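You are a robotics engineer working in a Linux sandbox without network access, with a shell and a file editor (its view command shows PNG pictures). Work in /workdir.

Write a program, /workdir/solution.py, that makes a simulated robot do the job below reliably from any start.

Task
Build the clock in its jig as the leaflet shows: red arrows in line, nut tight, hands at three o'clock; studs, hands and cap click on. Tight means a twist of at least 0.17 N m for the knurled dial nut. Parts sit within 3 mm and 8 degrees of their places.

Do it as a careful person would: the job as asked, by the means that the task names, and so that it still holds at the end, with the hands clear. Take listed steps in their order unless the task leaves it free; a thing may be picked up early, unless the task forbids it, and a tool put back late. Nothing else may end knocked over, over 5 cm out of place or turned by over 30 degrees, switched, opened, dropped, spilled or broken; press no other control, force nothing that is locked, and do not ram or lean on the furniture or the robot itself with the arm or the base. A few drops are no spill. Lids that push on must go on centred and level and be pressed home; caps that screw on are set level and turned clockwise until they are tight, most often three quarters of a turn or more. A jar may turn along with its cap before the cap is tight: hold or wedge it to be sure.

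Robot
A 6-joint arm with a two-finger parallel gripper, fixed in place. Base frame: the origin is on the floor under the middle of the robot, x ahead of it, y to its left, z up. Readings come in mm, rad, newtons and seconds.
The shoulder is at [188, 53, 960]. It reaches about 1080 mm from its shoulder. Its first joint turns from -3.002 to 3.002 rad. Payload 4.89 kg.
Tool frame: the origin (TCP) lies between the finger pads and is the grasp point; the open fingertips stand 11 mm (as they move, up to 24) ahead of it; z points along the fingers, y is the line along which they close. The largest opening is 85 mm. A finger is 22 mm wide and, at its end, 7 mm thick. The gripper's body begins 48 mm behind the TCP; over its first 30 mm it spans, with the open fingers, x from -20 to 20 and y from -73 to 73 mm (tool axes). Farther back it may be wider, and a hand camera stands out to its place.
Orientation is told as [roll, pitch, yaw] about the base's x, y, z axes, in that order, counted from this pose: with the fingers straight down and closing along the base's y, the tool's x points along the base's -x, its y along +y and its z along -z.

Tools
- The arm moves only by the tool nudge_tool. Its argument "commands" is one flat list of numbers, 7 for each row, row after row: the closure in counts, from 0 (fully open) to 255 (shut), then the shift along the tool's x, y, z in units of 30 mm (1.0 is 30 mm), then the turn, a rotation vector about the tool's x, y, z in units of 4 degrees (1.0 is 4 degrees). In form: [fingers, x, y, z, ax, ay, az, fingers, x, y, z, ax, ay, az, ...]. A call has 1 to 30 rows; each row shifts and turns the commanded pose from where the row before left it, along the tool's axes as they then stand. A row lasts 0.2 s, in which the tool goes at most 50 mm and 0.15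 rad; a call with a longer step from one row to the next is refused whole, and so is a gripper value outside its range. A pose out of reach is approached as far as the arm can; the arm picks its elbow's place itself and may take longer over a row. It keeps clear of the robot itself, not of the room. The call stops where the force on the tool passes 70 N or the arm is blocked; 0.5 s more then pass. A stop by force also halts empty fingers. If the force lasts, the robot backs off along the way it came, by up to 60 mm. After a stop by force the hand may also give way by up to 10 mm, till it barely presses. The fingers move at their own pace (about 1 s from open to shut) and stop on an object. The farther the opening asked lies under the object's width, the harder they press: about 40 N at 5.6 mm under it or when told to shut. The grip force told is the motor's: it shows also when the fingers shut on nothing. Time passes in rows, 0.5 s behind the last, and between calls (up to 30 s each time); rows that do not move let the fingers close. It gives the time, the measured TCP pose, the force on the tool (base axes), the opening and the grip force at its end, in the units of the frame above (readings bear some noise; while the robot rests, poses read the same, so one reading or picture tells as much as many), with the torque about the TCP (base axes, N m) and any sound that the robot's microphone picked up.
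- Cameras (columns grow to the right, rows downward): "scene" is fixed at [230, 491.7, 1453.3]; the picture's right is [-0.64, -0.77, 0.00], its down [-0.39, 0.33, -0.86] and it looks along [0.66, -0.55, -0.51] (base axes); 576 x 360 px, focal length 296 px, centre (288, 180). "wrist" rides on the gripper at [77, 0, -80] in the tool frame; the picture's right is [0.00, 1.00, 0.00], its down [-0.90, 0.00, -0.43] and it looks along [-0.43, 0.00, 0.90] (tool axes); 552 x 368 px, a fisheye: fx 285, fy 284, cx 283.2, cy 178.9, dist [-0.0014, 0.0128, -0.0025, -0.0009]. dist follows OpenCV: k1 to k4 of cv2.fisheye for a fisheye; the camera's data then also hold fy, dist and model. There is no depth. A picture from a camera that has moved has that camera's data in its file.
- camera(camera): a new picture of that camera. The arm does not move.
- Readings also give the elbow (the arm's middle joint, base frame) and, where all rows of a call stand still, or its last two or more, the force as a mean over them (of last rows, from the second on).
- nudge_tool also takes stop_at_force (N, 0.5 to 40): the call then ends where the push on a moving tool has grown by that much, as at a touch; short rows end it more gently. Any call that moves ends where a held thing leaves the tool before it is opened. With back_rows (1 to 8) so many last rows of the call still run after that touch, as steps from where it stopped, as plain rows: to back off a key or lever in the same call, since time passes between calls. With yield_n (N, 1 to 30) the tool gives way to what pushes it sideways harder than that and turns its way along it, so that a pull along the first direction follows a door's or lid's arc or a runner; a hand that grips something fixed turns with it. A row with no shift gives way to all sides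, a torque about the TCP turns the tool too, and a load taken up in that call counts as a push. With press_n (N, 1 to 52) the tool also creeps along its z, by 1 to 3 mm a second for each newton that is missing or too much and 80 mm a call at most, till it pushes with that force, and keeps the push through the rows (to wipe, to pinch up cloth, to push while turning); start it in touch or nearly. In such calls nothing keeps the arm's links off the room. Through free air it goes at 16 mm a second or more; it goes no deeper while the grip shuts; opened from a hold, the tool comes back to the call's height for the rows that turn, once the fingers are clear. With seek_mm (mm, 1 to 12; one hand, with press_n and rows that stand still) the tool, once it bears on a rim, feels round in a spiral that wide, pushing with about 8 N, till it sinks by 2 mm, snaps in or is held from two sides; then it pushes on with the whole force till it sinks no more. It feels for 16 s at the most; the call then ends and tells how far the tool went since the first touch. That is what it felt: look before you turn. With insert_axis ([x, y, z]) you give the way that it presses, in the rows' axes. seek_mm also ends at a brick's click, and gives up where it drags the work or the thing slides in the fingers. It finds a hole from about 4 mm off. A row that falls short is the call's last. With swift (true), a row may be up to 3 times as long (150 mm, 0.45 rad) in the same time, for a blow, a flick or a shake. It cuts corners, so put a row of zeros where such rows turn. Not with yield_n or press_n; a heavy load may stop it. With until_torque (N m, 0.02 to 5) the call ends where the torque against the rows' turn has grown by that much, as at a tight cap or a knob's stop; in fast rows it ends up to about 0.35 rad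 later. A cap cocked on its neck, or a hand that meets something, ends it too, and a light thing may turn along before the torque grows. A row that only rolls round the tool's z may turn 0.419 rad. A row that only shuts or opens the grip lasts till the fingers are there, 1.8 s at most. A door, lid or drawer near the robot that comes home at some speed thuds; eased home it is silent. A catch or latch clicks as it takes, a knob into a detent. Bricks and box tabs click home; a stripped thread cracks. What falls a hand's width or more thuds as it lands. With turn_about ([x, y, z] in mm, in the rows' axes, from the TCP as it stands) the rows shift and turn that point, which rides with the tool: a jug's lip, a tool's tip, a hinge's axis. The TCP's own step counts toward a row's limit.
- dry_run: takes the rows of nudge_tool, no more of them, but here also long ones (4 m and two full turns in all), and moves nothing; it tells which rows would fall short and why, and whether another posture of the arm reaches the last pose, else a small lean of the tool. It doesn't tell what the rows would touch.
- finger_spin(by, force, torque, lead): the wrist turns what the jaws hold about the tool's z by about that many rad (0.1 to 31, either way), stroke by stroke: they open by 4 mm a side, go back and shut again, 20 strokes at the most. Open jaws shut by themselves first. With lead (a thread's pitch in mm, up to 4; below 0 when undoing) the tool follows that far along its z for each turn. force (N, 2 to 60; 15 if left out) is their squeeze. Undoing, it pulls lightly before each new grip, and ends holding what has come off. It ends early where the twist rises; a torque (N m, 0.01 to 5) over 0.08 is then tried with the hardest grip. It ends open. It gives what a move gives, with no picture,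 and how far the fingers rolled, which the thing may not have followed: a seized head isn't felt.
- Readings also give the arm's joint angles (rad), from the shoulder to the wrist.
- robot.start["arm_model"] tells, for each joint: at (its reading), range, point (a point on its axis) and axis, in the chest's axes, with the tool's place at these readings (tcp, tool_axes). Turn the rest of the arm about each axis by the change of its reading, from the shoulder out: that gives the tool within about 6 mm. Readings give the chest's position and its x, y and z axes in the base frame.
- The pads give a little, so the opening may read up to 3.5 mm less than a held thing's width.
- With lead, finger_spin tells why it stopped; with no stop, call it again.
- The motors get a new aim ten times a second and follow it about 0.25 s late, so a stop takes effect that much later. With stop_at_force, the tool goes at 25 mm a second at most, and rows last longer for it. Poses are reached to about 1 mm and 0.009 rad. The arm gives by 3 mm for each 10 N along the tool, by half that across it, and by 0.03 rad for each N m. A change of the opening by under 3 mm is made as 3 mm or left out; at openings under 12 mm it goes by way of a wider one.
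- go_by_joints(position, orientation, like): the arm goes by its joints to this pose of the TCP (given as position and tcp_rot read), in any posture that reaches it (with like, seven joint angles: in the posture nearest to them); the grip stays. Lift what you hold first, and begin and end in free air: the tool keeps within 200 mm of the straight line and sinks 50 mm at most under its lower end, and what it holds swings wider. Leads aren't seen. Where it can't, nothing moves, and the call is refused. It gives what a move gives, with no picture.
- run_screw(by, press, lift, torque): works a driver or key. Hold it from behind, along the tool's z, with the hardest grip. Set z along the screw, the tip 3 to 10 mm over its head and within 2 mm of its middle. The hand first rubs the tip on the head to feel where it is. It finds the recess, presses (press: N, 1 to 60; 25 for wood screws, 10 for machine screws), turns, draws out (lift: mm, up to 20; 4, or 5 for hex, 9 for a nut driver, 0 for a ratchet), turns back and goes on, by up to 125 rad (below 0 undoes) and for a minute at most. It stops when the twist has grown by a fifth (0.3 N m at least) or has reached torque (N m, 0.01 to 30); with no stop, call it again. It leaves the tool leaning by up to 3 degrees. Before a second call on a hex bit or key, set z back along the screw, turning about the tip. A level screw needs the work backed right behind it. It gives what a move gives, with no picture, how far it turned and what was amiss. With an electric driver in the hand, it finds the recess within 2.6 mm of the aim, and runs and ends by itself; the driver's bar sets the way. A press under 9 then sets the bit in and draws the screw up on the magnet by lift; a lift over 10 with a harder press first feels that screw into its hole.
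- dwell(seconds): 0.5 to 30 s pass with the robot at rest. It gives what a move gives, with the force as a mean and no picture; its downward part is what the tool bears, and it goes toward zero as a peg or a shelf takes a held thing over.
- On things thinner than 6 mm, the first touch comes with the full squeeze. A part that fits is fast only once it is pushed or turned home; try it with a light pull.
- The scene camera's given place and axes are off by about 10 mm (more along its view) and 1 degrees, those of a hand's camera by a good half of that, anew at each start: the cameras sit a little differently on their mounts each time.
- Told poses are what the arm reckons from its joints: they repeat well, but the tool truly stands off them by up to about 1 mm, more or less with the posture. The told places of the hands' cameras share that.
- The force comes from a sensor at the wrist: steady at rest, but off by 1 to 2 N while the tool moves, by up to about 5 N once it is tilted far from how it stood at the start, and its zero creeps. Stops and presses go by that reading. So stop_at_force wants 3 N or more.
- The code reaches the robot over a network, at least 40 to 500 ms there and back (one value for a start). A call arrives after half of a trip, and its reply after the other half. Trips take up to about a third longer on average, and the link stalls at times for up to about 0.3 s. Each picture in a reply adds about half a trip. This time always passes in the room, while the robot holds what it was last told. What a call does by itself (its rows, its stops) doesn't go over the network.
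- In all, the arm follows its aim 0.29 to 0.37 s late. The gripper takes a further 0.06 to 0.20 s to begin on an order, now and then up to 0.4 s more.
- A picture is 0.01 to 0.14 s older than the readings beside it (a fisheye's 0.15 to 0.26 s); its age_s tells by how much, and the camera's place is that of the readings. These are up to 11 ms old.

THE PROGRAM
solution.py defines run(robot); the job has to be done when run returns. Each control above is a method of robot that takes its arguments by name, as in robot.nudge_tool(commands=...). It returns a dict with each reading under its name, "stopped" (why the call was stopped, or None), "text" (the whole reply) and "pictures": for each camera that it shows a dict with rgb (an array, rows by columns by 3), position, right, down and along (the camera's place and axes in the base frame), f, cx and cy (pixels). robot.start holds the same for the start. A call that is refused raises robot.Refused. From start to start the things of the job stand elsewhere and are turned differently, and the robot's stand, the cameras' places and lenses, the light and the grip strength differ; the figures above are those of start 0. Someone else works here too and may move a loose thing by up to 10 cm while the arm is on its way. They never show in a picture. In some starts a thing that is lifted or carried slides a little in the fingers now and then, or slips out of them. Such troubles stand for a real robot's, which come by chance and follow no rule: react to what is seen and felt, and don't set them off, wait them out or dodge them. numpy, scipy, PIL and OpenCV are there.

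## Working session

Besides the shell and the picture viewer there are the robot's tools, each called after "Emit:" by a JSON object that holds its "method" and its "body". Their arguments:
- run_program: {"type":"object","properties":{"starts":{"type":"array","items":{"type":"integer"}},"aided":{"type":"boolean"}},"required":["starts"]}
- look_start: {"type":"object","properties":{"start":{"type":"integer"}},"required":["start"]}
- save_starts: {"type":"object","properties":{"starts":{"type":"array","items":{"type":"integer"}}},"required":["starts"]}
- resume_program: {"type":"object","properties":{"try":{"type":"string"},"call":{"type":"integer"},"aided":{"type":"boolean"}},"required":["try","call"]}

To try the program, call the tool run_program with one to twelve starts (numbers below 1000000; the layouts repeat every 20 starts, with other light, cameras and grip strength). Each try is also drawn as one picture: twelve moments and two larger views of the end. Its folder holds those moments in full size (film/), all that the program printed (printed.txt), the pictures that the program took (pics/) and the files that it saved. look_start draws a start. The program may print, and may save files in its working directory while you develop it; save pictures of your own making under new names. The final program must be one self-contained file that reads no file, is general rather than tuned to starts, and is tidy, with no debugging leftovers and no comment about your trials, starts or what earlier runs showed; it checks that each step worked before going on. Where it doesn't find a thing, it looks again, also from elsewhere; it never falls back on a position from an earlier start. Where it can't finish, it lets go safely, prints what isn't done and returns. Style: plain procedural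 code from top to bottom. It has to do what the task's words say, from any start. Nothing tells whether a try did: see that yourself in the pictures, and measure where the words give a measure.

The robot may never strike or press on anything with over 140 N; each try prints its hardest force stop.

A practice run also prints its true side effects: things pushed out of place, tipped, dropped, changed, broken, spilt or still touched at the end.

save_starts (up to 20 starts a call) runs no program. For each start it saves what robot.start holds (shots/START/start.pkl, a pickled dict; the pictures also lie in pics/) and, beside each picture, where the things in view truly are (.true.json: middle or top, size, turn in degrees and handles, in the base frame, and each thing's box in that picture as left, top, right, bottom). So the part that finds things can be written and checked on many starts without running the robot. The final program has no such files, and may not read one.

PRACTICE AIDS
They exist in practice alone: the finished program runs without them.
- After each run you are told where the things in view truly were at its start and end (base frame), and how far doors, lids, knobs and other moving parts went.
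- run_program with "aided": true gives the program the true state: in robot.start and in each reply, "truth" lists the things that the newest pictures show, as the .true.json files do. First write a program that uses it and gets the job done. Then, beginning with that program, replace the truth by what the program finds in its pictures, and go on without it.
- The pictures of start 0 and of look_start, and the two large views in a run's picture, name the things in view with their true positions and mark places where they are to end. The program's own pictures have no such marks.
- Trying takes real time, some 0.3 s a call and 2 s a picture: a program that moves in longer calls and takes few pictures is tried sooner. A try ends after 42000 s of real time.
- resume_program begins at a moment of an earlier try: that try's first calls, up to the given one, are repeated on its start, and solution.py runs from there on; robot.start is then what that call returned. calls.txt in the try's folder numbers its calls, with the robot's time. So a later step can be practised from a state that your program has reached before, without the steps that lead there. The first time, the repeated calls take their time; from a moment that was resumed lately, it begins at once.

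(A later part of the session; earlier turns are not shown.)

```bash
cd /workdir && cat src/c_search.py src/d_arm.py src/d_world.py src/e_motion.py
```

```text
# ---------------------------------------------------------------- searching pictures for shapes

# The table's colour as this camera shows it.
cast = np.ones(3)


def free_pixels(view):
    """A mask of the picture without the gripper, the borders and the lens's dark corners."""
    if "free" not in view:
        mask = np.zeros(view["rgb"].shape[:2], np.uint8)
        cv2.circle(mask, tuple(int(c) for c in view["centre"]), 300, 1, -1)
        mask[:3], mask[-3:], mask[:, :3], mask[:, -3:] = 0, 0, 0, 0
        for part in gripper_solids(view["opening"], 3.0)[:-1]:
            outline = project(view, carry(view["tool"], part["corners"]))
            cv2.fillConvexPoly(mask, cv2.convexHull(outline.astype(np.int32)), 0)
        view["free"] = mask
    return view["free"]


def learn_cast(views):
    """Take the commonest greyish colour at table height for neutral."""
    area = np.stack(np.meshgrid(np.arange(500, 800, 6.0), np.arange(-600, 350, 6.0), [TABLE]), axis=-1)[:, :, 0]
    found = []
    for view in views:
        pixels = project(view, area)
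        found.append(sample(view["rgb"], pixels)[sample(free_pixels(view), pixels) > 0])
    found = np.vstack(found).astype(float) + 1
    found /= found.mean(axis=1, keepdims=True)
    cast[:] = np.median(found[np.ptp(found, axis=1) < 0.45], axis=0)


# Each paint's hue, how far that may stray, and its least saturation.
HUES = dict(red=(358, 16, 0.35), orange=(22, 11, 0.35), brass=(42, 16, 0.35), yellow=(54, 14, 0.25), wood=(35, 25, 0.1),
            blue=(225, 60, 0.1))


def paint_map(view, paint):
    """How much each pixel looks like the paint, from 0 to 1."""
    if paint not in view:
        balanced = np.minimum(view["rgb"] / cast, 255 / cast.max()) if paint == "yellow" else view["rgb"] / cast
        hue, saturation, value = cv2.split(cv2.cvtColor(balanced.astype(np.float32), cv2.COLOR_RGB2HSV))
        saturation = saturation * value / (value + 6)
        if paint in HUES:
            middle, width, least = HUES[paint]
            view[paint] = np.exp(-(wrap(hue - middle) / width) ** 4) * np.clip((saturation - least) / 0.45, 0, 1)
        else:
            low = np.clip(value * (1 - saturation), 0, 255)
            usual = cv2.medianBlur(low[::4, ::4].astype(np.uint8), 25).astype(np.float32)
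            usual = cv2.resize(usual, low.shape[::-1]) + 1
            lighter = np.clip((low - usual) / np.clip(0.5 * (255 - usual), 15, 0.4 * usual + 15), 0, 1)
            view[paint] = lighter * np.clip(2 - saturation / 0.17, 0, 1)
    return view[paint]


def top_maps(views, area, height, cell, form, blockers):
    """Seen from above at one height over the ground, merged over the views: the edges' doubled directions, and the paint."""
    x0, x1, y0, y1 = area
    size = int((x1 - x0) / cell / 8) * 8, int((y1 - y0) / cell / 8) * 8
    coarse = np.stack(np.meshgrid(x0 + cell * (np.arange(0, size[0], 8) + 3.5), y0 + cell * (np.arange(0, size[1], 8) + 3.5),
                                  [height], indexing="ij"), axis=-1)[:, :, 0]
    coarse[..., 2] += ground(coarse)
    total = np.zeros((*size, 4), np.float32)
    for view in views:
        rays = eye_of(view) - coarse
        distance = np.linalg.norm(rays, axis=-1)
        worth = (rays[..., 2] / distance) ** 4 * (300 / distance) ** 3
        worth[worth > 0.004] *= ~hidden(blockers, coarse[worth > 0.004], eye_of(view))
        pixels, weight = (cv2.resize(a.astype(np.float32), size[::-1]) for a in (project(view, coarse), worth))
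        weight *= cv2.erode(sample(free_pixels(view), pixels), np.ones((5, 5)))
        rows, columns = np.nonzero(weight > 0.004)
        if len(rows) == 0:
            continue
        window = np.s_[rows.min():rows.max() + 1, columns.min():columns.max() + 1]
        colour = cv2.GaussianBlur(sample(view["rgb"], pixels[window]).astype(np.float32), (0, 0), 0.8)
        level_of = np.linalg.norm(colour, axis=2, keepdims=True) + 30
        dx, dy = (edge_strength(cv2.Sobel(colour, -1, *order) / 4, colour, level_of, form["shading"])
                  for order in ((0, 1), (1, 0)))
        xx, yy, xy = (np.einsum("ijk,ijk->ij", a, b) for a, b in ((dx, dx), (dy, dy), (dx, dy)))
        strength = xx + yy + 0.035 ** 2
        paint = sample(paint_map(view, form["paint"]), pixels[window])
        layers = np.dstack([(xx - yy) / strength, 2 * xy / strength, paint, np.ones_like(paint)])
        total[window] += layers * weight[window][..., None]
    return total[..., :3] / (total[..., 3:] + 0.004)


def top_template(form, T, cell, half):
    """What top_maps would show of a shape that lies at the origin."""
    points, along, weight = edge_points(form["solids"], carry(inverse(T), 1e4 * UP), cell / 2)
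    along = along @ T[:3, :3].T
    weight = weight * np.linalg.norm(along[:, :2], axis=1)
    doubled = 2 * np.arctan2(along[:, 1], along[:, 0])
    template = np.zeros((2 * half + 1, 2 * half + 1, 3), np.float32)
    rows, columns = (np.round(carry(T, points)[:, :2] / cell).astype(int) + half).T
    np.add.at(template, (rows, columns), -np.c_[np.cos(doubled), np.sin(doubled), 0 * doubled] * weight[:, None] / weight.sum())
    inside = np.zeros(template.shape[:2], np.uint8)
    for part in form["solids"]:
        if part["paint"]:
            outline = (carry(T, part["corners"])[:, 1::-1] / cell + half) * 16
            cv2.fillConvexPoly(inside, cv2.convexHull(outline.astype(np.int32)), 1, shift=4)
    around = cv2.dilate(inside, np.ones((9, 9))) - cv2.dilate(inside, np.ones((3, 3)))
    template[..., 2] = inside / max(inside.sum(), 1) - around / max(around.sum(), 1)
    return template


def search(views, form, lying, area, height, cell, yaws, count, blur=0.7, blockers=()):
    """The likeliest poses of a shape in an area, best first, each with its score.

    lying is its pose on the ground at the origin without a turn; height is where it shows best.
    """
    maps = top_maps(views, area, height, cell, form, blockers)
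    maps[..., :2] = cv2.GaussianBlur(maps[..., :2], (0, 0), blur) * max(1.0, blur)
    extent = max(np.linalg.norm(carry(lying, part["corners"])[:, :2], axis=1).max() for part in form["solids"])
    half = int(extent / cell) + 6
    best, best_yaw = np.full(maps.shape[:2], -1.0, np.float32), np.zeros(maps.shape[:2])
    for yaw in yaws:
        template = top_template(form, pose(yaw=yaw) @ lying, cell, half)
        score = sum(cv2.filter2D(maps[..., k], -1, template[..., k], borderType=cv2.BORDER_CONSTANT) for k in range(3))
        best_yaw[score > best] = yaw
        best = np.maximum(best, score)
    found = []
    for _ in range(count):
        row, column = np.unravel_index(best.argmax(), best.shape)
        place = np.array([area[0] + row * cell, area[2] + column * cell, 0.0])
        found.append((pose(place + ground(place) * UP, best_yaw[row, column]) @ lying, best[row, column]))
        cv2.circle(best, (int(column), int(row)), int(max(0.5 * extent, 11) / cell), -1.0, -1)
    return found


def paint_share(views, form, T, blockers=()):
    """How much of the shape's painted parts shows that paint; a middling share if it has none."""
    parts = [part["corners"] for part in form["solids"] if part["paint"]]
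    if not parts:
        return 0.4
    inner = [share * corners + (1 - share) * corners.mean(axis=0) for corners in parts for share in (0.3, 0.6)]
    points = carry(T, np.vstack(inner))
    total = weight = 1e-9
    for view in views:
        seen = points[in_sight(view, points) & ~hidden(blockers, points, eye_of(view))]
        if len(seen):
            nearness = np.linalg.norm(eye_of(view) - T[:3, 3]) ** -2
            total += nearness * sample(paint_map(view, form["paint"]), project(view, seen)[None]).sum()
            weight += nearness * len(seen)
    return total / (weight + 1e-8)
# ---------------------------------------------------------------- the arm's build

SHOULDER = np.array([60.0, 0.0, 960.0])
UPPER_ARM, FOREARM, SIDE_OFFSET, WRIST_LINK, HAND_LENGTH = 425.0, 392.0, 134.0, 100.0, 242.0

# aim: the commanded tool pose; tool: the measured one; counts: the commanded closure;
# wrist: 1, or -1 while the wrist is folded over, which lets the hand come in low and pointing outward;
# held: the name of the held part; grip: its pose in the tool's frame; load: balls that fill it;
# looks: the pictures that show it so; first_grip: its pose before them; width: the opening at which it is held;
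# snapped: whether it was heard to click on; offsets: the camera's told places in the tool's frame.
arm = dict(aim=None, tool=None, counts=0.0, reply=None, wrist=1, held=None, grip=None, load=(), looks=[],
           first_grip=None, width=-1.0, snapped=False, offsets=[])


def cross(a, b):
    return np.array([a[1] * b[2] - a[2] * b[1], a[2] * b[0] - a[0] * b[2], a[0] * b[1] - a[1] * b[0]])


def arm_posture(place, ahead):
    """The arm's build for a TCP place and a finger direction."""
    wrist = place - HAND_LENGTH * ahead
    span = np.linalg.norm((wrist - SHOULDER)[:2])
    swing = heading(wrist - SHOULDER) - np.degrees(np.arcsin(min(1.0, SIDE_OFFSET / span)))
    outward, left = toward(swing), toward(swing + 90)
    link = unit(cross(ahead, left)) * arm["wrist"]
    bend = wrist - WRIST_LINK * link
    forearm_end = bend - SIDE_OFFSET * left
    stretch = np.linalg.norm(forearm_end - SHOULDER)
    along = (forearm_end - SHOULDER) / stretch
    share = min((stretch ** 2 + UPPER_ARM ** 2 - FOREARM ** 2) / (2 * stretch), UPPER_ARM)
    elbow = SHOULDER + along * share + cross(along, left) * np.sqrt(UPPER_ARM ** 2 - share ** 2)
    forearm_dip, link_dip = (heading((v @ outward, -v[2])) for v in (forearm_end - elbow, link))
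    return dict(wrist=wrist, bend=bend, forearm_end=forearm_end, elbow=elbow, link=link, left=left, span=span,
                stretch=stretch, fold=wrap(link_dip - forearm_dip + 10) - 10)


def wrist_roll(T):
    """The last joint's angle at a tool pose."""
    link = arm_posture(T[:3, 3], T[:3, 2])["link"]
    return np.degrees(np.arctan2(link @ T[:3, 1], -link @ T[:3, 0]))


def rolled_pose(place, ahead, roll):
    """The tool pose with this finger direction and this angle of the last joint."""
    link = arm_posture(place, ahead)["link"]
    T = pose(place)
    T[:3, :3] = np.c_[-link, cross(ahead, -link), ahead]
    return T @ pose(yaw=roll)


def within_reach(T):
    posture = arm_posture(T[:3, 3], T[:3, 2])
    return (230 < posture["stretch"] < UPPER_ARM + FOREARM - 12 and posture["span"] > 230 and -175 < posture["fold"] < 148
            and abs(wrist_roll(T)) < 169 and abs(T[:3, 2] @ posture["left"]) < 0.96)
# ---------------------------------------------------------------- what stands where, and keeping clear of it

# world: the things whose poses are known; lost: where the others were last; built: the parts in the clock;
# handled: the parts that have been in the fingers, and so may have come to lie any way up.
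world, lost, built, handled = {}, {}, [], set()


def placed(form, T):
    """A shape's solids at a pose."""
    solids = []
    for part in form["solids"]:
        normals, corners = part["normals"] @ T[:3, :3].T, carry(T, part["corners"])
        solids.append(dict(part, corners=corners, normals=normals, offsets=part["offsets"] + normals @ T[:3, 3],
                           low=corners.min(axis=0), high=corners.max(axis=0)))
    return solids


def remember(name, form, T):
    solids = [part for part in placed(form, T) if not part["flat"]]
    world[name] = dict(form=form, pose=T, solids=solids, low=np.min([s["low"] for s in solids], axis=0),
                       high=np.max([s["high"] for s in solids], axis=0))


def forget(name):
    lost[name] = world.pop(name)["pose"]


def pose_of(name):
    return world[name]["pose"]


def ground(points):
    """The height of the table, or of the plate or dial on it, under the points."""
    level = np.full(np.shape(points)[:-1], TABLE)
    for name in {"jig", "board", "dial", "dial rest" if "dial" in built else "dial"} & set(world):
        plate = world[name]["solids"][0]
        over = (points @ plate["normals"][:-2].T < plate["offsets"][:-2]).all(axis=-1)
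        level[over] = np.maximum(level[over], plate["corners"][len(plate["corners"]) // 2:, 2].mean())
    return level


def middle_of(name):
    return carry(pose_of(name), world[name]["form"]["middle"])


def solids_but(*names):
    return [s for name, thing in world.items() if name not in names for s in thing["solids"]]


def chain(start, end, count, mirror=((1, 1),)):
    """Balls (x, y, z, radius) along a line, with their mirror images in x and y."""
    return np.vstack([np.linspace(start, end, count) * [sx, sy, 1, 1] for sx, sy in mirror])


@lru_cache(maxsize=None)
def hand_balls(width):
    """Balls that fill the gripper and its camera, in the tool's frame."""
    half, tip = width / 2, fingertip(width)
    both, four = ((1, 1), (1, -1)), ((1, 1), (1, -1), (-1, 1), (-1, -1))
    knuckle = (6, 53.5 + 11 * (width / 85) ** 2, -65 - 0.2 * max(width - 24, 0), 9)
    return np.vstack([
        *[chain((-10.5, half + y, tip - z, 0.5), (10.5, half + y, tip - z, 0.5), 7, both)
          for y, z in ((0.5, 0.5), (3.5, 0.5), (6.5, 0.5), (0.5, 4), (6.5, 4), (0.5, 8), (7, 8), (0.5, 13), (7, 13))],
        chain((7, half + 4, tip - 16, 4), (7, half + 4, tip - 36, 4), 4, four),
        chain((4, half + 6, tip - 15, 5), (4, half + 15, tip - 38, 10), 4, four),
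        chain((6, half + 18, tip - 46, 9), knuckle, 4, four),
        chain(knuckle, (6, 32, -92, 10), 3, four),
        chain((12, half + 8, tip - 47, 8), (12, 14, -75, 8), 4, four),
        chain((0, 0, -70, 22), (0, 20, -72, 22), 2, both),
        [(*40 * toward(a)[:2], -88, 15) for a in range(0, 360, 45)],
        chain((0, 0, -110, 46), (0, 0, -290, 52), 6),
        chain((82, 0, -91, 24), (50, 0, -110, 24), 3)])


def filling(form, T):
    """Small balls that fill a shape at a pose."""
    step = max(4.0, form["size"] / 7)
    low, high = form["corners"].min(axis=0), form["corners"].max(axis=0)
    sides = [np.linspace(a, b, int((b - a) / step) + 2) for a, b in zip(low, high)]
    grid = np.array(list(product(*sides)))
    depth = np.min([(grid @ s["normals"].T - s["offsets"]).max(axis=1) for s in form["solids"]], axis=0)
    return np.c_[carry(T, grid), np.ones(len(grid))][depth < step / 2]


def body_balls(T, width, load=()):
    """The hand, what it holds, the wrist and the forearm at a tool pose."""
    local = np.vstack([hand_balls(round(width)), np.reshape(load, (-1, 4))])
    posture = arm_posture(T[:3, 3], T[:3, 2])
    bend, end, elbow = posture["bend"], posture["forearm_end"], posture["elbow"]
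    return np.vstack([np.c_[carry(T, local[:, :3]), local[:, 3]],
                      np.linspace([*posture["wrist"], 58], [*bend, 70], 3),
                      np.linspace([*bend, 70], [*end, 86], 3), np.linspace([*end, 70], [*elbow, 65], 5)])


def clearance(balls, but=(), enough=12.0, above=1):
    """The least room between the balls and the known things. Room above a thing counts `above` times."""
    least = enough
    reach = balls[:, 3:] + enough
    lows, highs = balls[:, :3] - reach, balls[:, :3] + reach
    for name, thing in world.items():
        if name in but:
            continue
        near = balls[((highs > thing["low"]) & (lows < thing["high"])).all(axis=1)]
        for s in thing["solids"] if len(near) else ():
            rooms = (near[:, :3] @ s["normals"].T - s["offsets"] - near[:, 3:]) * np.where(s["normals"][:, 2] > 0.95, above, 1)
            least = min(least, rooms.max(axis=1).min())
    return least


def room_along(poses, width, load=(), but=(), enough=12.0, above=1):
    """The least room that the arm has on its way through the poses; far below zero if one is out of reach."""
    if not all(within_reach(T) for T in poses):
        return -1000.0
    return clearance(np.vstack([body_balls(T, width, load) for T in poses]), but, enough, above)
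# ---------------------------------------------------------------- moving the arm


class Setback(Exception):
    """A step did not go as it should."""


class DeadEnd(Setback):
    """Trying again would not help."""


def note(reply):
    arm["reply"] = reply
    arm["tool"] = hand_pose(reply["position"], *np.degrees(reply["tcp_rot"][::-1]))
    arm["wrist"] = 1 if reply["joint angles"][5] > 0 else -1
    arm["snapped"] |= "snap" in str(reply.get("heard"))
    return reply


def opening():
    return arm["reply"]["grip_width"]


def counts_for(width):
    return float(np.clip((85.2 - width) / 0.3341, 0, 255))


def raised(T, by):
    return shifted(T, by * UP)


def between(A, B, share):
    """A pose on the straight way from A to B. Wide turns go the way round that the last joint allows."""
    turn = wrist_roll(B) - wrist_roll(A)
    if angle_between(A, B) < 25 and abs(turn) < 180:
        return stepped(A, np.r_[B[:3, 3] - A[:3, 3], turn_between(A, B)] * share)
    mixed = A + (B - A) * share
    return rolled_pose(mixed[:3, 3], unit(mixed[:3, 2]), wrist_roll(A) + turn * share)


def line_to(start, goal, step=35.0, turn=7.0):
    count = int(max(1, np.ceil(gap(start, goal) / step), np.ceil(angle_between(start, goal) / turn)))
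    while True:
        poses = [between(start, goal, i / count) for i in range(count + 1)]
        if max(angle_between(A, B) for A, B in zip(poses, poses[1:])) < 1.15 * turn or count > 150:
            return poses[1:]
        count += 1 + count // 4


def rows_for(poses, counts):
    rows, last = [], arm["aim"]
    for T, closure in zip(poses, counts):
        step = inverse(last) @ T
        rows += [closure, *(step[:3, 3] / 30), *(Rotation.from_matrix(step[:3, :3]).as_rotvec(degrees=True) / 4)]
        last = T
    return [float(x) for x in rows]


def follow(robot, poses, counts=None, **options):
    """Send the tool through the poses, a row each. True if it got to the last one unhindered."""
    counts = np.broadcast_to(arm["counts"] if counts is None else counts, len(poses))
    for first in range(0, len(poses), 30):
        part = slice(first, first + 30)
        reply = note(robot.nudge_tool(commands=rows_for(poses[part], counts[part]), **options))
        arm["aim"], arm["counts"] = poses[part][-1], counts[part][-1]
        hindered = reply["stopped"] or gap(arm["aim"], arm["tool"]) > 10 or angle_between(arm["aim"], arm["tool"]) > 4
        if hindered or "press_n" in options:
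            arm["aim"] = arm["tool"]
            return not hindered
    return True


def go(robot, goal, step=35.0, turn=7.0, **options):
    return follow(robot, line_to(arm["aim"], goal, step, turn), **options)


def set_fingers(robot, width):
    if abs(counts_for(width) - arm["counts"]) > 1:
        follow(robot, [arm["aim"]] * 2, counts_for(width))


def rest(robot):
    return note(robot.dwell(seconds=0.5))


def route(start, goal):
    """Poses that lead from start to goal clear of everything: straight, or up, across and down."""
    width, load = opening(), arm["load"]
    wanted = min(10.0, room_along([start, goal], width, load) - 0.5)
    ways = [[goal]]
    lower, higher = sorted([start[2, 3], goal[2, 3]])
    for height in sorted({max(lower, h) for h in (higher, higher + 25, higher + 60, 920.0, 1000.0, 1100.0)}):
        over_start, over_goal = (raised(T, max(0.0, height - T[2, 3])) for T in (start, goal))
        middle = (start[:3, 3] + goal[:3, 3]) / 2
        bearing = heading(middle - SHOULDER)
        ahead = -UP if arm["wrist"] > 0 else unit(toward(bearing) - UP / 2)
        upright = rolled_pose(SHOULDER * [1, 1, 0] + (540 + 100 * ahead[0]) * toward(bearing) + max(height, 880) * UP, ahead,
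                              (wrist_roll(start) + wrist_roll(goal)) / 2)
        ways += [[over_start, over_goal, goal], [over_start, upright, over_goal, goal], [upright, goal]]
    for way in ways:
        poses = []
        for corner in way:
            last = poses[-1] if poses else start
            if gap(last, corner) + angle_between(last, corner) > 0.01:
                poses += line_to(last, corner) + [corner] * 2
        steps = list(zip([start] + poses, poses))
        passed = poses + [between(A, B, 0.5) for A, B in steps] + [goal]
        midway = [T for T in passed if min(gap(T, start), gap(T, goal)) > 45]
        if (all(angle_between(A, B) < 8.4 for A, B in steps) and room_along(passed, width, load) >= max(wanted, -20)
                and (wanted >= 10 or not midway or room_along(midway, width, load) >= 10)):
            return poses or [goal]
    return None


def travel(robot, goal):
    poses = route(arm["aim"], goal)
    if poses is None:
        raise Setback("there is no clear way")
    if not follow(robot, poses):
        raise Setback(f"the arm was stopped on its way ({arm['reply']['stopped']})")


def fold_wrist(robot, side):
    """Bring the wrist to its usual side (1) or fold it over (-1), high up, by way of the fingers pointing left."""
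    if arm["wrist"] == side:
        return
    centre = SHOULDER + [420, 0, 140]
    swing = -np.degrees(np.arcsin(SIDE_OFFSET / 420))
    ahead = unit(toward(swing + 90 - 25 * side) - 0.05 * UP)
    gate = rolled_pose(centre + HAND_LENGTH * ahead, ahead, 0)
    travel(robot, gate)
    beyond = turned_about(centre, UP, 50 * side) @ gate
    like = np.array(rest(robot)["joint angles"]) * [1, 1, 1, 1, 1, -1, 1]
    note(robot.go_by_joints(position=beyond[:3, 3].tolist(), orientation=told_angles(beyond), like=like.tolist()))
    arm["aim"] = arm["tool"]
    if arm["wrist"] != side:
        raise Setback("the wrist did not fold")


def look(robot):
    """A wrist picture of the arm at rest in free air, or barely touching."""
    rest(robot)
    view = new_view(robot.camera(camera="wrist")["pictures"]["wrist"], arm["tool"], opening())
    # The camera's place is told more finely than the tool's, so the tool's is worked out from it.
    arm["offsets"].append(inverse(view["tool"]) @ view["told"])
    offset = pose(np.mean(arm["offsets"], axis=0)[:3, 3])
    offset[:3, :3] = Rotation.from_matrix(np.array(arm["offsets"])[:, :3, :3]).mean().as_matrix()
    arm["tool"] = view["tool"] = view["told"] @ inverse(offset)
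    if gap(arm["aim"], arm["tool"]) > 1.5 or angle_between(arm["aim"], arm["tool"]) > 0.7:
        arm["aim"] = arm["tool"]
    return view
```

```bash
cd /workdir && cat src/f_looking.py src/g_grasps.py
```

```text
# ---------------------------------------------------------------- looking for things

# How far a pose may be off, in mm and degrees: of a thing that lies flat, and of one that may lean on another.
LYING = np.array([3, 3, 0.4, 0.2, 0.2, 10])
LEANING = np.array([3, 3, 3, 10, 10, 10])


def viewpoint(point, distance, yaw, pitch, roll=0.0):
    """The tool pose from which the camera sees a point in the free middle of its picture."""
    T = hand_pose((0, 0, 0), yaw, pitch, roll)
    T[:3, 3] = point - carry(T, np.array([77, 0, -80]) + distance * unit(np.array([-0.36, 0, 0.93])))
    return T


def look_at(robot, point, distance, turn, pitch, roll=0.0, but=()):
    """A picture of a point, from as near to the wished pose as is free. turn counts from straight outward."""
    outward = heading(point - SHOULDER)
    options = product((0, 25, 50, 90, 140), (0, -20, 20, -40, 40, -70, 70), (0, 12, -12, 25, 38, 50))
    for farther, turned, lean in sorted(options, key=lambda o: 0.6 * o[0] + 0.5 * abs(o[1]) + abs(o[2])):
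        T = viewpoint(point, distance + farther, outward + turn + turned, pitch, roll)
        T = turned_about(point, toward(outward - 90), lean) @ T
        if T[2, 2] > -0.6 or room_along([T], opening(), arm["load"]) < 11:
            continue
        if hidden(solids_but("unknown", *but), point[None] + 12 * UP, carry(T, (77, 0, -80)))[0]:
            continue
        poses = route(arm["aim"], T)
        if poses and follow(robot, poses):
            return [look(robot)]
    return []


def close_views(robot, name, T, turns=(-110, 0, 110)):
    """Pictures of a thing from near by."""
    form = FORMS[name]
    point, distance = carry(T, form["middle"]), max(145.0, 110 + form["size"])
    turns = sorted(turns, reverse=bool(wrist_roll(arm["aim"]) < 0))
    return [view for turn in turns for view in look_at(robot, point, distance, turn, -4, but=[name, *built])]


def calibrate(views, jig):
    """Find how the camera sits on its mount, together with the jig's pose."""
    spread = np.r_[8, 8, 12, np.radians([1.5, 1.5, 1.5]), 20, 20, 0.3, np.radians([0.1, 0.1, 3])]
    x = np.r_[mount, np.zeros(6)]
    for reach, share in ((16, 0.3), (12, 0.5), (12, 1), (8, 1), (5, 1), (3, 1), (2, 1), (2, 1)):
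        chosen = views[:max(3, int(share * len(views)))]
        form = JIG if reach < 6 else dict(JIG, solids=JIG["solids"][:2])
        traces = [t for t in (trace_edges(v, form, stepped(jig, x[6:]), reach) for v in chosen) if t]
        weight = np.concatenate([t["weight"] * t["trust"] for t in traces]) / 4
        x = solve_robustly(lambda x: edge_misses(traces, stepped(jig, x[6:]), x[:6]), x, weight, 0 * x, spread, 0.5 * reach)
        mount[:] = x[:6]
    for view in views:
        view.pop("free", None)
    return stepped(jig, x[6:]), support(traces)


def remember_bench(jig, leaflet):
    remember("jig", JIG, jig)
    remember("room", ROOM, jig)
    remember("leaflet", LEAFLET, leaflet)


def expect_unknown(height):
    """Keep the hand this high over the table while things on it are still unseen."""
    remember("unknown", shape([box(-260, 400, -700, 700, -8, height - 8)]), pose_of("jig"))


def find_bench(robot):
    """Find the jig and the leaflet, and set the camera right by the jig. Returns the pictures taken."""
    views = []
    for x, z in ((500, 1050), (430, 1120), (540, 1100)):
        for y in sorted((200, -120, -440), reverse=bool(arm["tool"][1, 3] > -120)):
            go(robot, hand_pose((x, y, z)))
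            views.append(look(robot))
        learn_cast(views)
        world.clear()
        mount[:] = 0
        jig = search(views, JIG, pose((0, 0, 8)), (380, 1060, -560, 300), 8, 2.5, range(-12, 13, 4), 1, blur=2)[0][0]
        x, y = jig[:2, 3]
        area = (x + 110, x + 380, y - 480, y + 480)
        leaflet = search(views, LEAFLET_FOOT, UPRIGHT, area, 0, 2.5, range(-16, 17, 2), 1, blur=2)[0][0]
        leaflet = fit(views, LEAFLET, leaflet, [15, 30, 5, 0.5, 0.5, 3], (14, 8, 4))[0]
        remember_bench(jig, shifted(leaflet, (-25, 0, 0)))
        expect_unknown(70)
        near = [view for way in ((320, 0, 20), (280, -60, 5), (260, -120, 10), (200, -90, 0, 20), (210, 0, -15),
                                 (190, 0, 30), (200, 60, 0, -20), (250, 110, 10))
                for view in look_at(robot, carry(jig, (15, 0, 0)), *way)]
        jig, quality = calibrate(near + views, jig)
        if quality > 0.55:
            remember_bench(jig, fit(views + near, LEAFLET, leaflet, [15, 30, 1, 0.5, 0.5, 3], (10, 5, 3))[0])
            return near + views
    raise Setback("the jig is not to be seen")


def tour(robot, attempt):
    """Pictures of the table; later attempts go farther afield and look from other sides."""
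    aside, turn = ((0, 0), (60, 45), (-40, -45))[attempt % 3]
    rows = [(-120, (-520, -340, -160, 40, 260)), (130, (260, 0, -180, -350, -520))]
    if attempt:
        rows = [(-120, range(-540, 541, 180)), (110, range(540, -541, -180)), (320, range(-540, 541, 180))]
    return [view for x, ys in rows for y in ys
            for view in look_at(robot, carry(pose_of("jig"), (x + aside / 2, y + aside, -8)), 270, turn, 12, but=FORMS)]


def blockers_of(name):
    return solids_but("room", "unknown", "jig", "board", name)


def likeness(views, name, T, spread, reaches=(5, 3, 2, 2), expected=False):
    """The pose refined, and how well edges and paint bear it out, from 0 to 1.

    Glare may hide the paint, so it counts less where the thing is expected, and on the nut, which nothing resembles.
    """
    blockers = blockers_of(name) + [s for plate in {"jig", "board"} & set(world) - {name} for s in world[plate]["solids"]]
    T, edges, seen = fit(views, FORMS[name], T, spread, reaches, blockers)
    paint = paint_share(views, FORMS[name], T, blockers) / 0.45 + 0.5 * (expected or name == "nut")
    return T, edges * min(1.0, seen / 0.5) * min(1.0, paint)


def turned_over(nut):
    return nut @ pose((0, 0, 9)) @ UPSIDE_DOWN


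def showing_height(name, rest):
    """The height over the ground at which a thing's outline shows best."""
    if name in handled and name != "dial":
        return 0.7 * carry(rest, FORMS[name]["solids"][0]["corners"])[:, 2].max()
    return dict(dial=34, board=8, movement=18, hanger=10).get(name, 15 if "hand" in name else 8)


def ways_to_lie(name):
    """The rests in which a thing may be found, each with the turns that are worth trying."""
    form = FORMS[name]
    return [(rest, [0] if form["turned"] and abs(rest[2, 2]) > 0.9 else range(0, 360, form["turn"]))
            for rest in (form["rests"] if name in handled else form["rests"][:1])]


def recognise(views, name, T):
    """Try the ways in which the thing may lie at about this pose, and take the best."""
    form = FORMS[name]
    middle, guesses, spread = carry(T, form["middle"]), [T], LYING
    if "stud" in name:
        head = carry(T, (0, 0, 5.5))
        guesses = [pose(head, yaw) @ pose(-head) @ T for yaw in range(0, 360, 30)]
    elif name == "hanger":
        spread = LEANING
        guesses = [pose(middle + up * UP, heading(T[:3, 0]) + yaw, pitch) @ pose(-form["middle"])
                   for yaw in (0, 180) for up in (0, 5, 10) for pitch in (-5, -22.5, -35)]
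    elif name == "dial":
        red = [paint_share(views, shape([dict(DIAL["solids"][1], paint=True)]), T @ pose(yaw=yaw))
               for yaw in range(0, 360, 3)]
        guesses = [T @ pose(yaw=3 * np.argmax(np.convolve(red[-1:] + red + red[:1], [1, 1, 1], "valid")))]
    elif "hand" in name:
        guesses, spread = [T, raised(T, 7)], LEANING
    if name in handled and name != "dial":
        area = middle[0] - 70, middle[0] + 70, middle[1] - 70, middle[1] + 70
        guesses = [T] + [turned_about(carry(guess, form["middle"]), UP, turn) @ guess for rest, yaws in ways_to_lie(name)
                         for guess, _ in search(views, form, rest, area, showing_height(name, rest), 1.0, yaws, 2)
                         for turn in (yaws if form["turned"] else (0, 180))]
    found = [likeness(views, name, guess, spread, (7, 4, 2)) for guess in guesses]
    if name in handled:
        found += [likeness(views, name, raised(guess, up), LEANING, (7, 5, 3, 2)) for guess in guesses for up in (0, 6)]
        found = [(guess, quality - 0.08 * (i >= len(guesses))) for i, (guess, quality) in enumerate(found)]
    best, quality = likeness(views, name, max(found, key=lambda pair: pair[1])[0], spread)
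    if form["turned"] and abs(best[2, 2]) < 0.7:
        best = best @ pose(yaw=heading(-best[2, :2]))
    # The nut looks alike either way up, so it is taken to lie the way nearest to that in which it was left.
    if name == "nut" and best[:3, 2] @ lost.get(name, UPRIGHT)[:3, 2] < 0:
        best = turned_over(best)
    return best, quality


def nearest_views(views, point, count=4):
    showing = [view for view in views if in_sight(view, point[None], 6)[0]]
    return sorted(showing, key=lambda view: np.linalg.norm(eye_of(view) - point))[:count]


def candidates(views, name, barren, far):
    """Poses at which the pictures seem to show the thing, best first, but for places that were looked at in vain."""
    form = FORMS[name]
    x, y = pose_of("jig")[:2, 3]
    big = form["size"] > 80
    area = (x - 218, x + 340, y - 630, y + 330)
    if big or far:
        area = (x - (330 if big else 228), x + 460, y - 700, y + 660)
    found = []
    for rest, yaws in ways_to_lie(name):
        lying = raised(rest, 28 * (name == "dial"))
        found += search(views, form, lying, area, showing_height(name, rest), 2.5 if big else 1.25, yaws,
                        len(barren) + (2 if big else 6), 2 if big else 0.7, blockers_of(name))
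    merit = [score * (0.2 + likeness(nearest_views(views, carry(T, form["middle"])), name, T, LEANING, (5, 3))[1])
             / (1 + gap(T, lost.get(name, T)) / 200) for T, score in found]
    chosen = []
    for T in (found[i][0] for i in np.argsort(merit)[::-1]):
        if all(np.linalg.norm(carry(T, form["middle"]) - carry(other, form["middle"])) > 10 for other in barren + chosen):
            chosen.append(T)
    return chosen


def identify(robot, name, T, enough=0.5):
    """Look closely at a place, and remember the thing if it is there. Returns the likeness."""
    T, quality = recognise(close_views(robot, name, T), name, T)
    core = carry(T, FORMS[name]["solids"][0]["corners"].mean(axis=0))
    if clearance(np.array([[*core, 0.0]]), but=("unknown", "dial rest")) < -2:
        return 0.0
    if quality > enough:
        remember(name, FORMS[name], T)
        if name == "dial" and T[2, 3] > TABLE + 26 and gap(T, pose_of("jig")) > 100:
            remember("dial rest", DIAL_REST, T)
    return quality


def seen_in_place(views, name):
    """False if the pictures show the place where a thing was, without the thing."""
    corners = carry(pose_of(name), FORMS[name]["corners"]) + 3 * UP
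    showing = [view for view in nearest_views(views, middle_of(name))
               if (in_sight(view, corners) & ~hidden(blockers_of(name), corners, eye_of(view))).mean() > 0.6]
    return not showing or likeness(showing, name, pose_of(name), LYING / 2, (3, 2), True)[1] > 0.28


def loose_things():
    return [name for name in FORMS if name not in built]


def take_stock(robot, wanted, views):
    """Make sure of where the loose things are; wanted ones that these pictures don't show are sought all over the table."""
    loose = loose_things()
    barren = {name: [] for name in loose}
    for attempt in range(4):
        for name in loose:
            if name in world and not seen_in_place(views, name):
                forget(name)
                identify(robot, name, lost[name])
        for name in loose:
            missing = [other for other in loose if other not in world and FORMS[other] is FORMS[name]]
            if name in missing[:1]:
                expect_unknown(30 if "movement" in world and "dial" in world else 60)
                for T in candidates(views, name, barren[name][-6:], attempt > 1 or name in handled)[:len(missing) + 1]:
                    if missing and identify(robot, missing[0], T, 0.5 - 0.05 * attempt) < 0.33:
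                        barren[name].append(T)
                    missing = [other for other in missing if other not in world]
        if all(name in world for name in wanted) or attempt == 3:
            break
        views = tour(robot, attempt)
    world.pop("unknown", None)
# ---------------------------------------------------------------- choosing grasps
# A grasp holds the tool's pose in the part's frame, the part's pose in the tool's frame once the pads have
# centred it, its width, the opening on the way in, and a cost that is weighed against millimetres of room.

AMPLE_ROOM = 4.0
LEANS = (0, -15, 15, -30, 30, -45, 45)
WIDE_LEANS = (*LEANS, 55, 63)


def pinch(point, width, spin, lean, aside=0.0):
    """A tool pose whose pads close on the upright through a point, with their lowest corner at its height."""
    T = hand_pose((0, 0, 0), spin, lean)
    side = 1 if lean <= 0 else -1
    corner = point - side * toward(spin) * (11 * (1 - abs(lean) / 45) + aside)
    return shifted(T, corner - carry(T, (11 * side, 0, fingertip(width))))


def grasp_variants(tool, width, cost, exact=True):
    """The grasp with a wide opening, and with narrow ones for cramped places."""
    return [dict(tool=tool @ pose((0, off, 0)), grip=inverse(tool), width=width, open=width + margin, cost=cost + extra,
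                 exact=exact)
            for margin, off, extra in ((10, 0, 0), (6, 0, 0.3), (7, 2, 0.6), (7, -2, 0.6))]


def exact_grasps(name):
    """Grasps in which a part's pose is sure enough to fit it."""
    if name == "movement":
        ways = [(pinch((0, 0, floor), 55.2, spin, lean), 55.2, abs(lean) / 20)
                for spin, lean, floor in product((0, 90, 180, 270), LEANS, (7.5, 2))]
    elif name == "hanger":
        # Held far from its hole, it swings in the fingers as soon as it bears on the shaft.
        ways = [(pinch((x, 0, floor), 24, spin, lean), 24, abs(lean) / 60 + x / 10 + (floor + 5.5) / 3)
                for spin, lean, x, floor in product((0, 180), (*LEANS, -22, 22), (0, 5, 12, 20, 26), (-5.5, -3))]
    elif "stud" in name:
        ways = [(pinch((6.3 - 22 * np.sin(np.radians(slope)), 0, -0.3), 13.8, 180, 90 - slope, 11 * (1 - slope / 45)),
                 13.8, (slope - 8) / 6) for slope in (8, 11, 14, 18)]
    elif "hand" in name:
        ways = [(pinch((0, 0, 1.3), 13.2, spin + skew, lean), 13.2, abs(lean) / 20 + abs(skew) / 12)
                for spin, skew, lean in product((0, 180), (0, -10, 10), LEANS)]
    else:
        width = 23.7 if name == "nut" else 12.9
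        ways = [(pinch((0, 0, 1.3), width, spin, lean, aside), width, abs(lean) / 15 + abs(aside) / 8)
                for spin, lean, aside in product(range(0, 360, 20), LEANS, (0, -6, 6)) if lean == 0 or aside == 0]
    return [grasp for way in ways for grasp in grasp_variants(*way)]


def skewed_hanger_grasps():
    """Grasps of the hanger as it lies, with a wide opening: the pads turn it straight as they close."""
    T = pose_of("hanger")
    upright, upturned = [(17, 0, -6.5), (23, 0, -6.5), (30, 0, -13), (38, 0, -6.5)], [(24, 0, 0.5), (30, 0, 0.5)]
    points = carry(T, upright if T[2, 2] > 0 else upturned)
    grasps = []
    for spin, lean, point in product((0, 180), WIDE_LEANS, points):
        tool = pinch(point, 24, heading(T[:3, 0]) + spin, lean)
        grasps += [dict(tool=inverse(T) @ turned_about(point, UP, skew) @ tool, grip=inverse(tool) @ T, width=24,
                        open=34 + 1.1 * abs(skew), cost=1 + abs(lean) / 40 + abs(skew) / 20, exact=False)
                   for skew in (0, -15, 15, -30, 30, -40, 40)]
    return grasps


def rough_grasps(name):
    """Grasps of a part's main body as it lies, from any side: good enough to put it somewhere else."""
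    T, form = pose_of(name), FORMS[name]
    if name == "hanger" and abs(T[2, 1]) < 0.7:
        return skewed_hanger_grasps()
    corners = carry(T, form["corners"] if form["turned"] else form["solids"][0]["corners"])
    centre = carry(T, form["solids"][0]["corners"].mean(axis=0))
    if form["turned"]:
        lying = abs(T[2, 2]) < 0.7
        spins = [(heading(T[:3, 2]) + skew, lying * (0.8 * bool(skew % 90) + 0.3 * bool(skew % 180)))
                 for skew in range(0, 360, 15)]
    else:
        spins = [(heading(T[:3, k]) + turn, 1.5 * (k != 1)) for k in range(3) if abs(T[2, k]) < 0.6 for turn in (90, 270)]
    grasps = []
    for (spin, extra), lean, aside, floor in product(spins, WIDE_LEANS, (0, -6, 6), (1, 4)):
        across = toward(spin + 90)
        span = (corners - centre) @ across
        point = centre + across * (span.max() + span.min()) / 2
        point[2] = corners[:, 2].min() + floor
        if lean == 0 or (aside == 0 and (floor == 1 or not form["turned"])):
            cost = 0.3 + extra + abs(lean) / 30 + abs(aside) / 12 + floor / 5
            grasps += grasp_variants(inverse(T) @ pinch(point, np.ptp(span), spin, lean, aside), np.ptp(span), cost, False)
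    return grasps


def room_to_pick(name, T, grasp):
    tool = T @ grasp["tool"]
    room = room_along([raised(tool, z) for z in (1, 8, 20, 45)], grasp["open"], enough=AMPLE_ROOM, above=3)
    if room > -5:
        room = min(room, room_along([raised(tool, 1)], grasp["width"], but=[name], enough=AMPLE_ROOM, above=3))
    return room


def room_to_place(name, tool, width):
    poses = [raised(tool, z) for z in (1, 12, 35, 70)]
    return room_along(poses, width + 6, but=[name], enough=AMPLE_ROOM, above=3)


def best_goal(name, grip, width, goals):
    """The pose among the goals to which a part in this grip is best brought, with the room there and the merit."""
    best = (None, -1000.0, -1000.0)
    options = [(cost + abs(wrist_roll(goal @ inverse(grip))) / 400, goal) for goal, cost in goals]
    for cost, goal in sorted(options, key=lambda option: option[0]):
        if AMPLE_ROOM - cost < best[2]:
            break
        room = room_to_place(name, goal @ inverse(grip), width)
        if room - cost > best[2]:
            best = (goal, room, room - cost)
    return best


def best_grasp(name, grasps, goals_of):
    """The grasp that leaves the most room both where the part lies and at one of its goals, and that room."""
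    T = pose_of(name)
    best, best_room, best_merit = None, -1000.0, -1000.0
    options = [(grasp["cost"] + abs(wrist_roll(T @ grasp["tool"])) / 400, grasp) for grasp in grasps]
    for cost, grasp in sorted(options, key=lambda option: option[0]):
        if AMPLE_ROOM - cost < best_merit:
            break
        room = room_to_pick(name, T, grasp)
        if room - cost > best_merit and room > -1:
            room = min(room, best_goal(name, grasp["grip"], grasp["width"], goals_of(grasp))[1])
            if room - cost > best_merit and room > -2:
                best, best_room, best_merit = grasp, room, room - cost
    return best, best_room


def free_spots(name, near):
    """Three places on the table, with their costs, where a part can lie with room all round and in easy reach."""
    jig = pose_of("jig")
    spots, chosen = [], []
    for x, y in product(range(-150, 140, 20), range(-540, 480, 20)):
        spot = carry(jig, (x, y, TABLE - PLATE))
        distance = np.linalg.norm((spot - SHOULDER)[:2])
        if np.hypot(x, y) > 160 and 400 < distance < 800:
            ring = np.array([[*spot[:2], TABLE + z, 0.0] for z in (4, 30)])
            room = clearance(ring, ("room", "unknown", name), 120) - FORMS[name]["size"]
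            cost = max(0, 45 - room) / 5 + max(0, 90 - room) / 60 + max(0, distance - 700) / 100 + 1.5 * (y > -100)
            spots.append((cost + np.linalg.norm(spot - near) / 400, spot))
    for cost, spot in sorted(spots, key=lambda option: option[0]):
        if len(chosen) < 3 and all(np.linalg.norm(spot - other) > 70 for _, other in chosen):
            chosen.append((cost, spot))
    return [(cost - chosen[0][0], spot) for cost, spot in chosen]


def way_to_lay(name, grip, width):
    """The pose, as near to its usual rest as the hand allows, in which a part in this grip is let go on the table.

    Returns it with a cost for the angle by which the part still has to topple and the height by which it has to fall.
    """
    form = FORMS[name]
    wanted = -grip[:3, :3] @ form["rests"][0][2, :3]
    if form["turned"] and abs(form["rests"][0][2, 2]) < 0.5:
        wanted = unit(UP + [0.01, 0, 0] - grip[:3, 2] * grip[2, 2])
    pads = np.array(list(product((-11, 11), (-width / 2 - 11, width / 2 + 11), [fingertip(width)])))
    balls = np.vstack([[ball for ball in hand_balls(round(width + 6)) if ball[2] < -10], [0, 0, -HAND_LENGTH, 95]])
    axis = unit(cross(wanted, UP + [0.01, 0, 0]))
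    for angle in range(0, 180, 3):
        down = Rotation.from_rotvec(np.radians(angle) * axis).apply(wanted)
        part_depth, pad_depth = (carry(grip, form["corners"]) @ down).max(), (pads @ down).max()
        if (balls[:, :3] @ down + balls[:, 3]).max() + 2 < max(part_depth, pad_depth):
            break
    lying = pose()
    lying[:3, :3] = Rotation.align_vectors([-UP], [down @ grip[:3, :3]])[0].as_matrix()
    fall = max(0.0, pad_depth - part_depth)
    place = -carry(lying, form["middle"]) * [1, 1, 0] + (fall - carry(lying, form["corners"])[:, 2].min()) * UP
    return shifted(lying, place), angle / 8 + fall / 4


def parking_goals(name, grip, width, spots):
    """Poses on the free spots for a part in this grip, with their costs."""
    lying = way_to_lay(name, grip, width)[0]
    return [(pose(spot, yaw) @ lying, cost) for cost, spot in spots for yaw in range(0, 360, 30)]


# The dial is pinched at its rim with the fingers one over the other. They come in sloping, so that
# the hand clears the table, and raise the rim until the dial lies along them.
DIAL_SLOPE, DIAL_TILT, DIAL_DROP, DIAL_GAP = 25.0, 7.5, 13.5, 24.0


def tipped(T, bearing, point, angle):
    """The motion that raises the side of the dial at this bearing, about a point given from that side."""
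    side = T @ pose(yaw=bearing)
    return turned_about(carry(side, point), -side[:3, 1], angle)


def rim_tool(bearing, flip):
    """The tool's pose in the dial's frame."""
    return pose(yaw=bearing) @ pose((83, 0, 3), pitch=-90) @ pose(yaw=90 * flip)


def dial_pick_pose(dial, bearing, flip, raised_by):
    level = tipped(dial, bearing, (72, 0, 3), DIAL_SLOPE - raised_by) @ dial @ rim_tool(bearing, flip)
    return tipped(dial, bearing, (-48, 0, 0), raised_by) @ level


def dial_over_seat(seat, bearing):
    return raised(tipped(seat, bearing, (0, 0, 0), DIAL_TILT) @ seat, DIAL_DROP)


def dial_release_poses(tool, seat, bearing):
    """The hand lets the rim down on the posts as it slopes again, and then draws back."""
    start, side = carry(tool, (0, 0, 16)), seat @ pose(yaw=bearing)
    way = carry(side, (77, 0, 3)) - start
    poses = [shifted(turned_about(start, -side[:3, 1], (DIAL_SLOPE - DIAL_TILT) * share) @ tool, way * share)
             for share in np.linspace(0.1, 1, 10)]
    return poses + [poses[-1] @ pose((0, 0, -back)) for back in (8, 16, 24, 32, 40)]


def best_rim_grasp(dial, seat, but=()):
    """The wrist's side, the bearing and the camera's side that leave most room on the rest and on the jig, and that room."""
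    options, now = [], arm["wrist"]
    for arm["wrist"], bearing, flip in product((1, -1), range(0, 360, 5), (1, -1)):
        holding = dial_over_seat(seat, bearing) @ rim_tool(bearing, flip)
        room = room_along([holding, raised(holding, 30), raised(holding, 70)], 8, but=["dial", *but], above=3)
        if room > -5:
            picking = [dial_pick_pose(dial, bearing, flip, angle) for angle in (0, 12, DIAL_SLOPE)]
            start = picking[0] @ pose((0, 0, -40))
            leaving = dial_release_poses(holding, seat, bearing)
            poses = picking + [start, raised(start, 50), raised(picking[-1], 60), raised(leaving[-1], 60)] + leaving[2::3]
            wide = room_along(poses, DIAL_GAP, but=["dial", *but], above=3)
            askew = max(abs(T[:3, 2] @ arm_posture(T[:3, 3], T[:3, 2])["left"]) for T in (holding, start, picking[-1]))
            merit = min(room, wide) + wide / 10 - 2 * askew ** 4 - abs(wrist_roll(holding)) / 400 + 0.3 * arm["wrist"]
            options.append((merit, arm["wrist"], bearing, flip, min(room, wide)))
    arm["wrist"] = now
    return max(options, default=(0, 1, 0, 1, -1000.0))[1:]


def seats(name):
    """The poses in which a part belongs in the clock, with their costs."""
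    jig = pose_of("jig")
    twelve = heading(jig[:3, 0])
    if name == "movement":
        return [(pose(jig[:3, 3], twelve), 0)]
    if "stud" in name:
        holes = [carry(pose_of("dial"), hole + 6 * UP) for hole in STUD_HOLES]
        taken = [middle_of(other) for other in BRASS_STUDS if other in world and other != name]
        free = [hole for hole in holes[1:] if all(np.linalg.norm(hole - stud) > 8 for stud in taken)]
        return [(pose(holes[0] if name == "white stud" else free[0], yaw), 0) for yaw in range(0, 360, 10)]
    # Tightening the nut drags the dial a little clockwise.
    twelve += 1.5 * (name == "dial")
    height = {"hanger": 18, "dial": 20, "nut": 26, "hour hand": 38, "minute hand": 45, "cap": 52}[name]
    floor = pose_of("dial")[2, 3] - 20 if "dial" in built else jig[2, 3]
    place = [*carry(pose_of("movement"), height * UP)[:2], floor + height]
    if "hand" in name:
        twelve = heading(pose_of("dial")[:3, 0])
    yaws = range(0, 360, 20) if FORMS[name]["turned"] else [twelve - 90 * (name == "hour hand")]
    return [(pose(place, yaw), 0) for yaw in yaws]


def releases(name):
    """The poses in which a part is let go: over its seat by as much as the fingers or its own fit keep it from it."""
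    height = {"movement": 2.5, "hanger": 6.0, "nut": NUT_ON_THREAD}.get(name, 1.0)
    return [(raised(T, height), cost) for T, cost in seats(name)]
```

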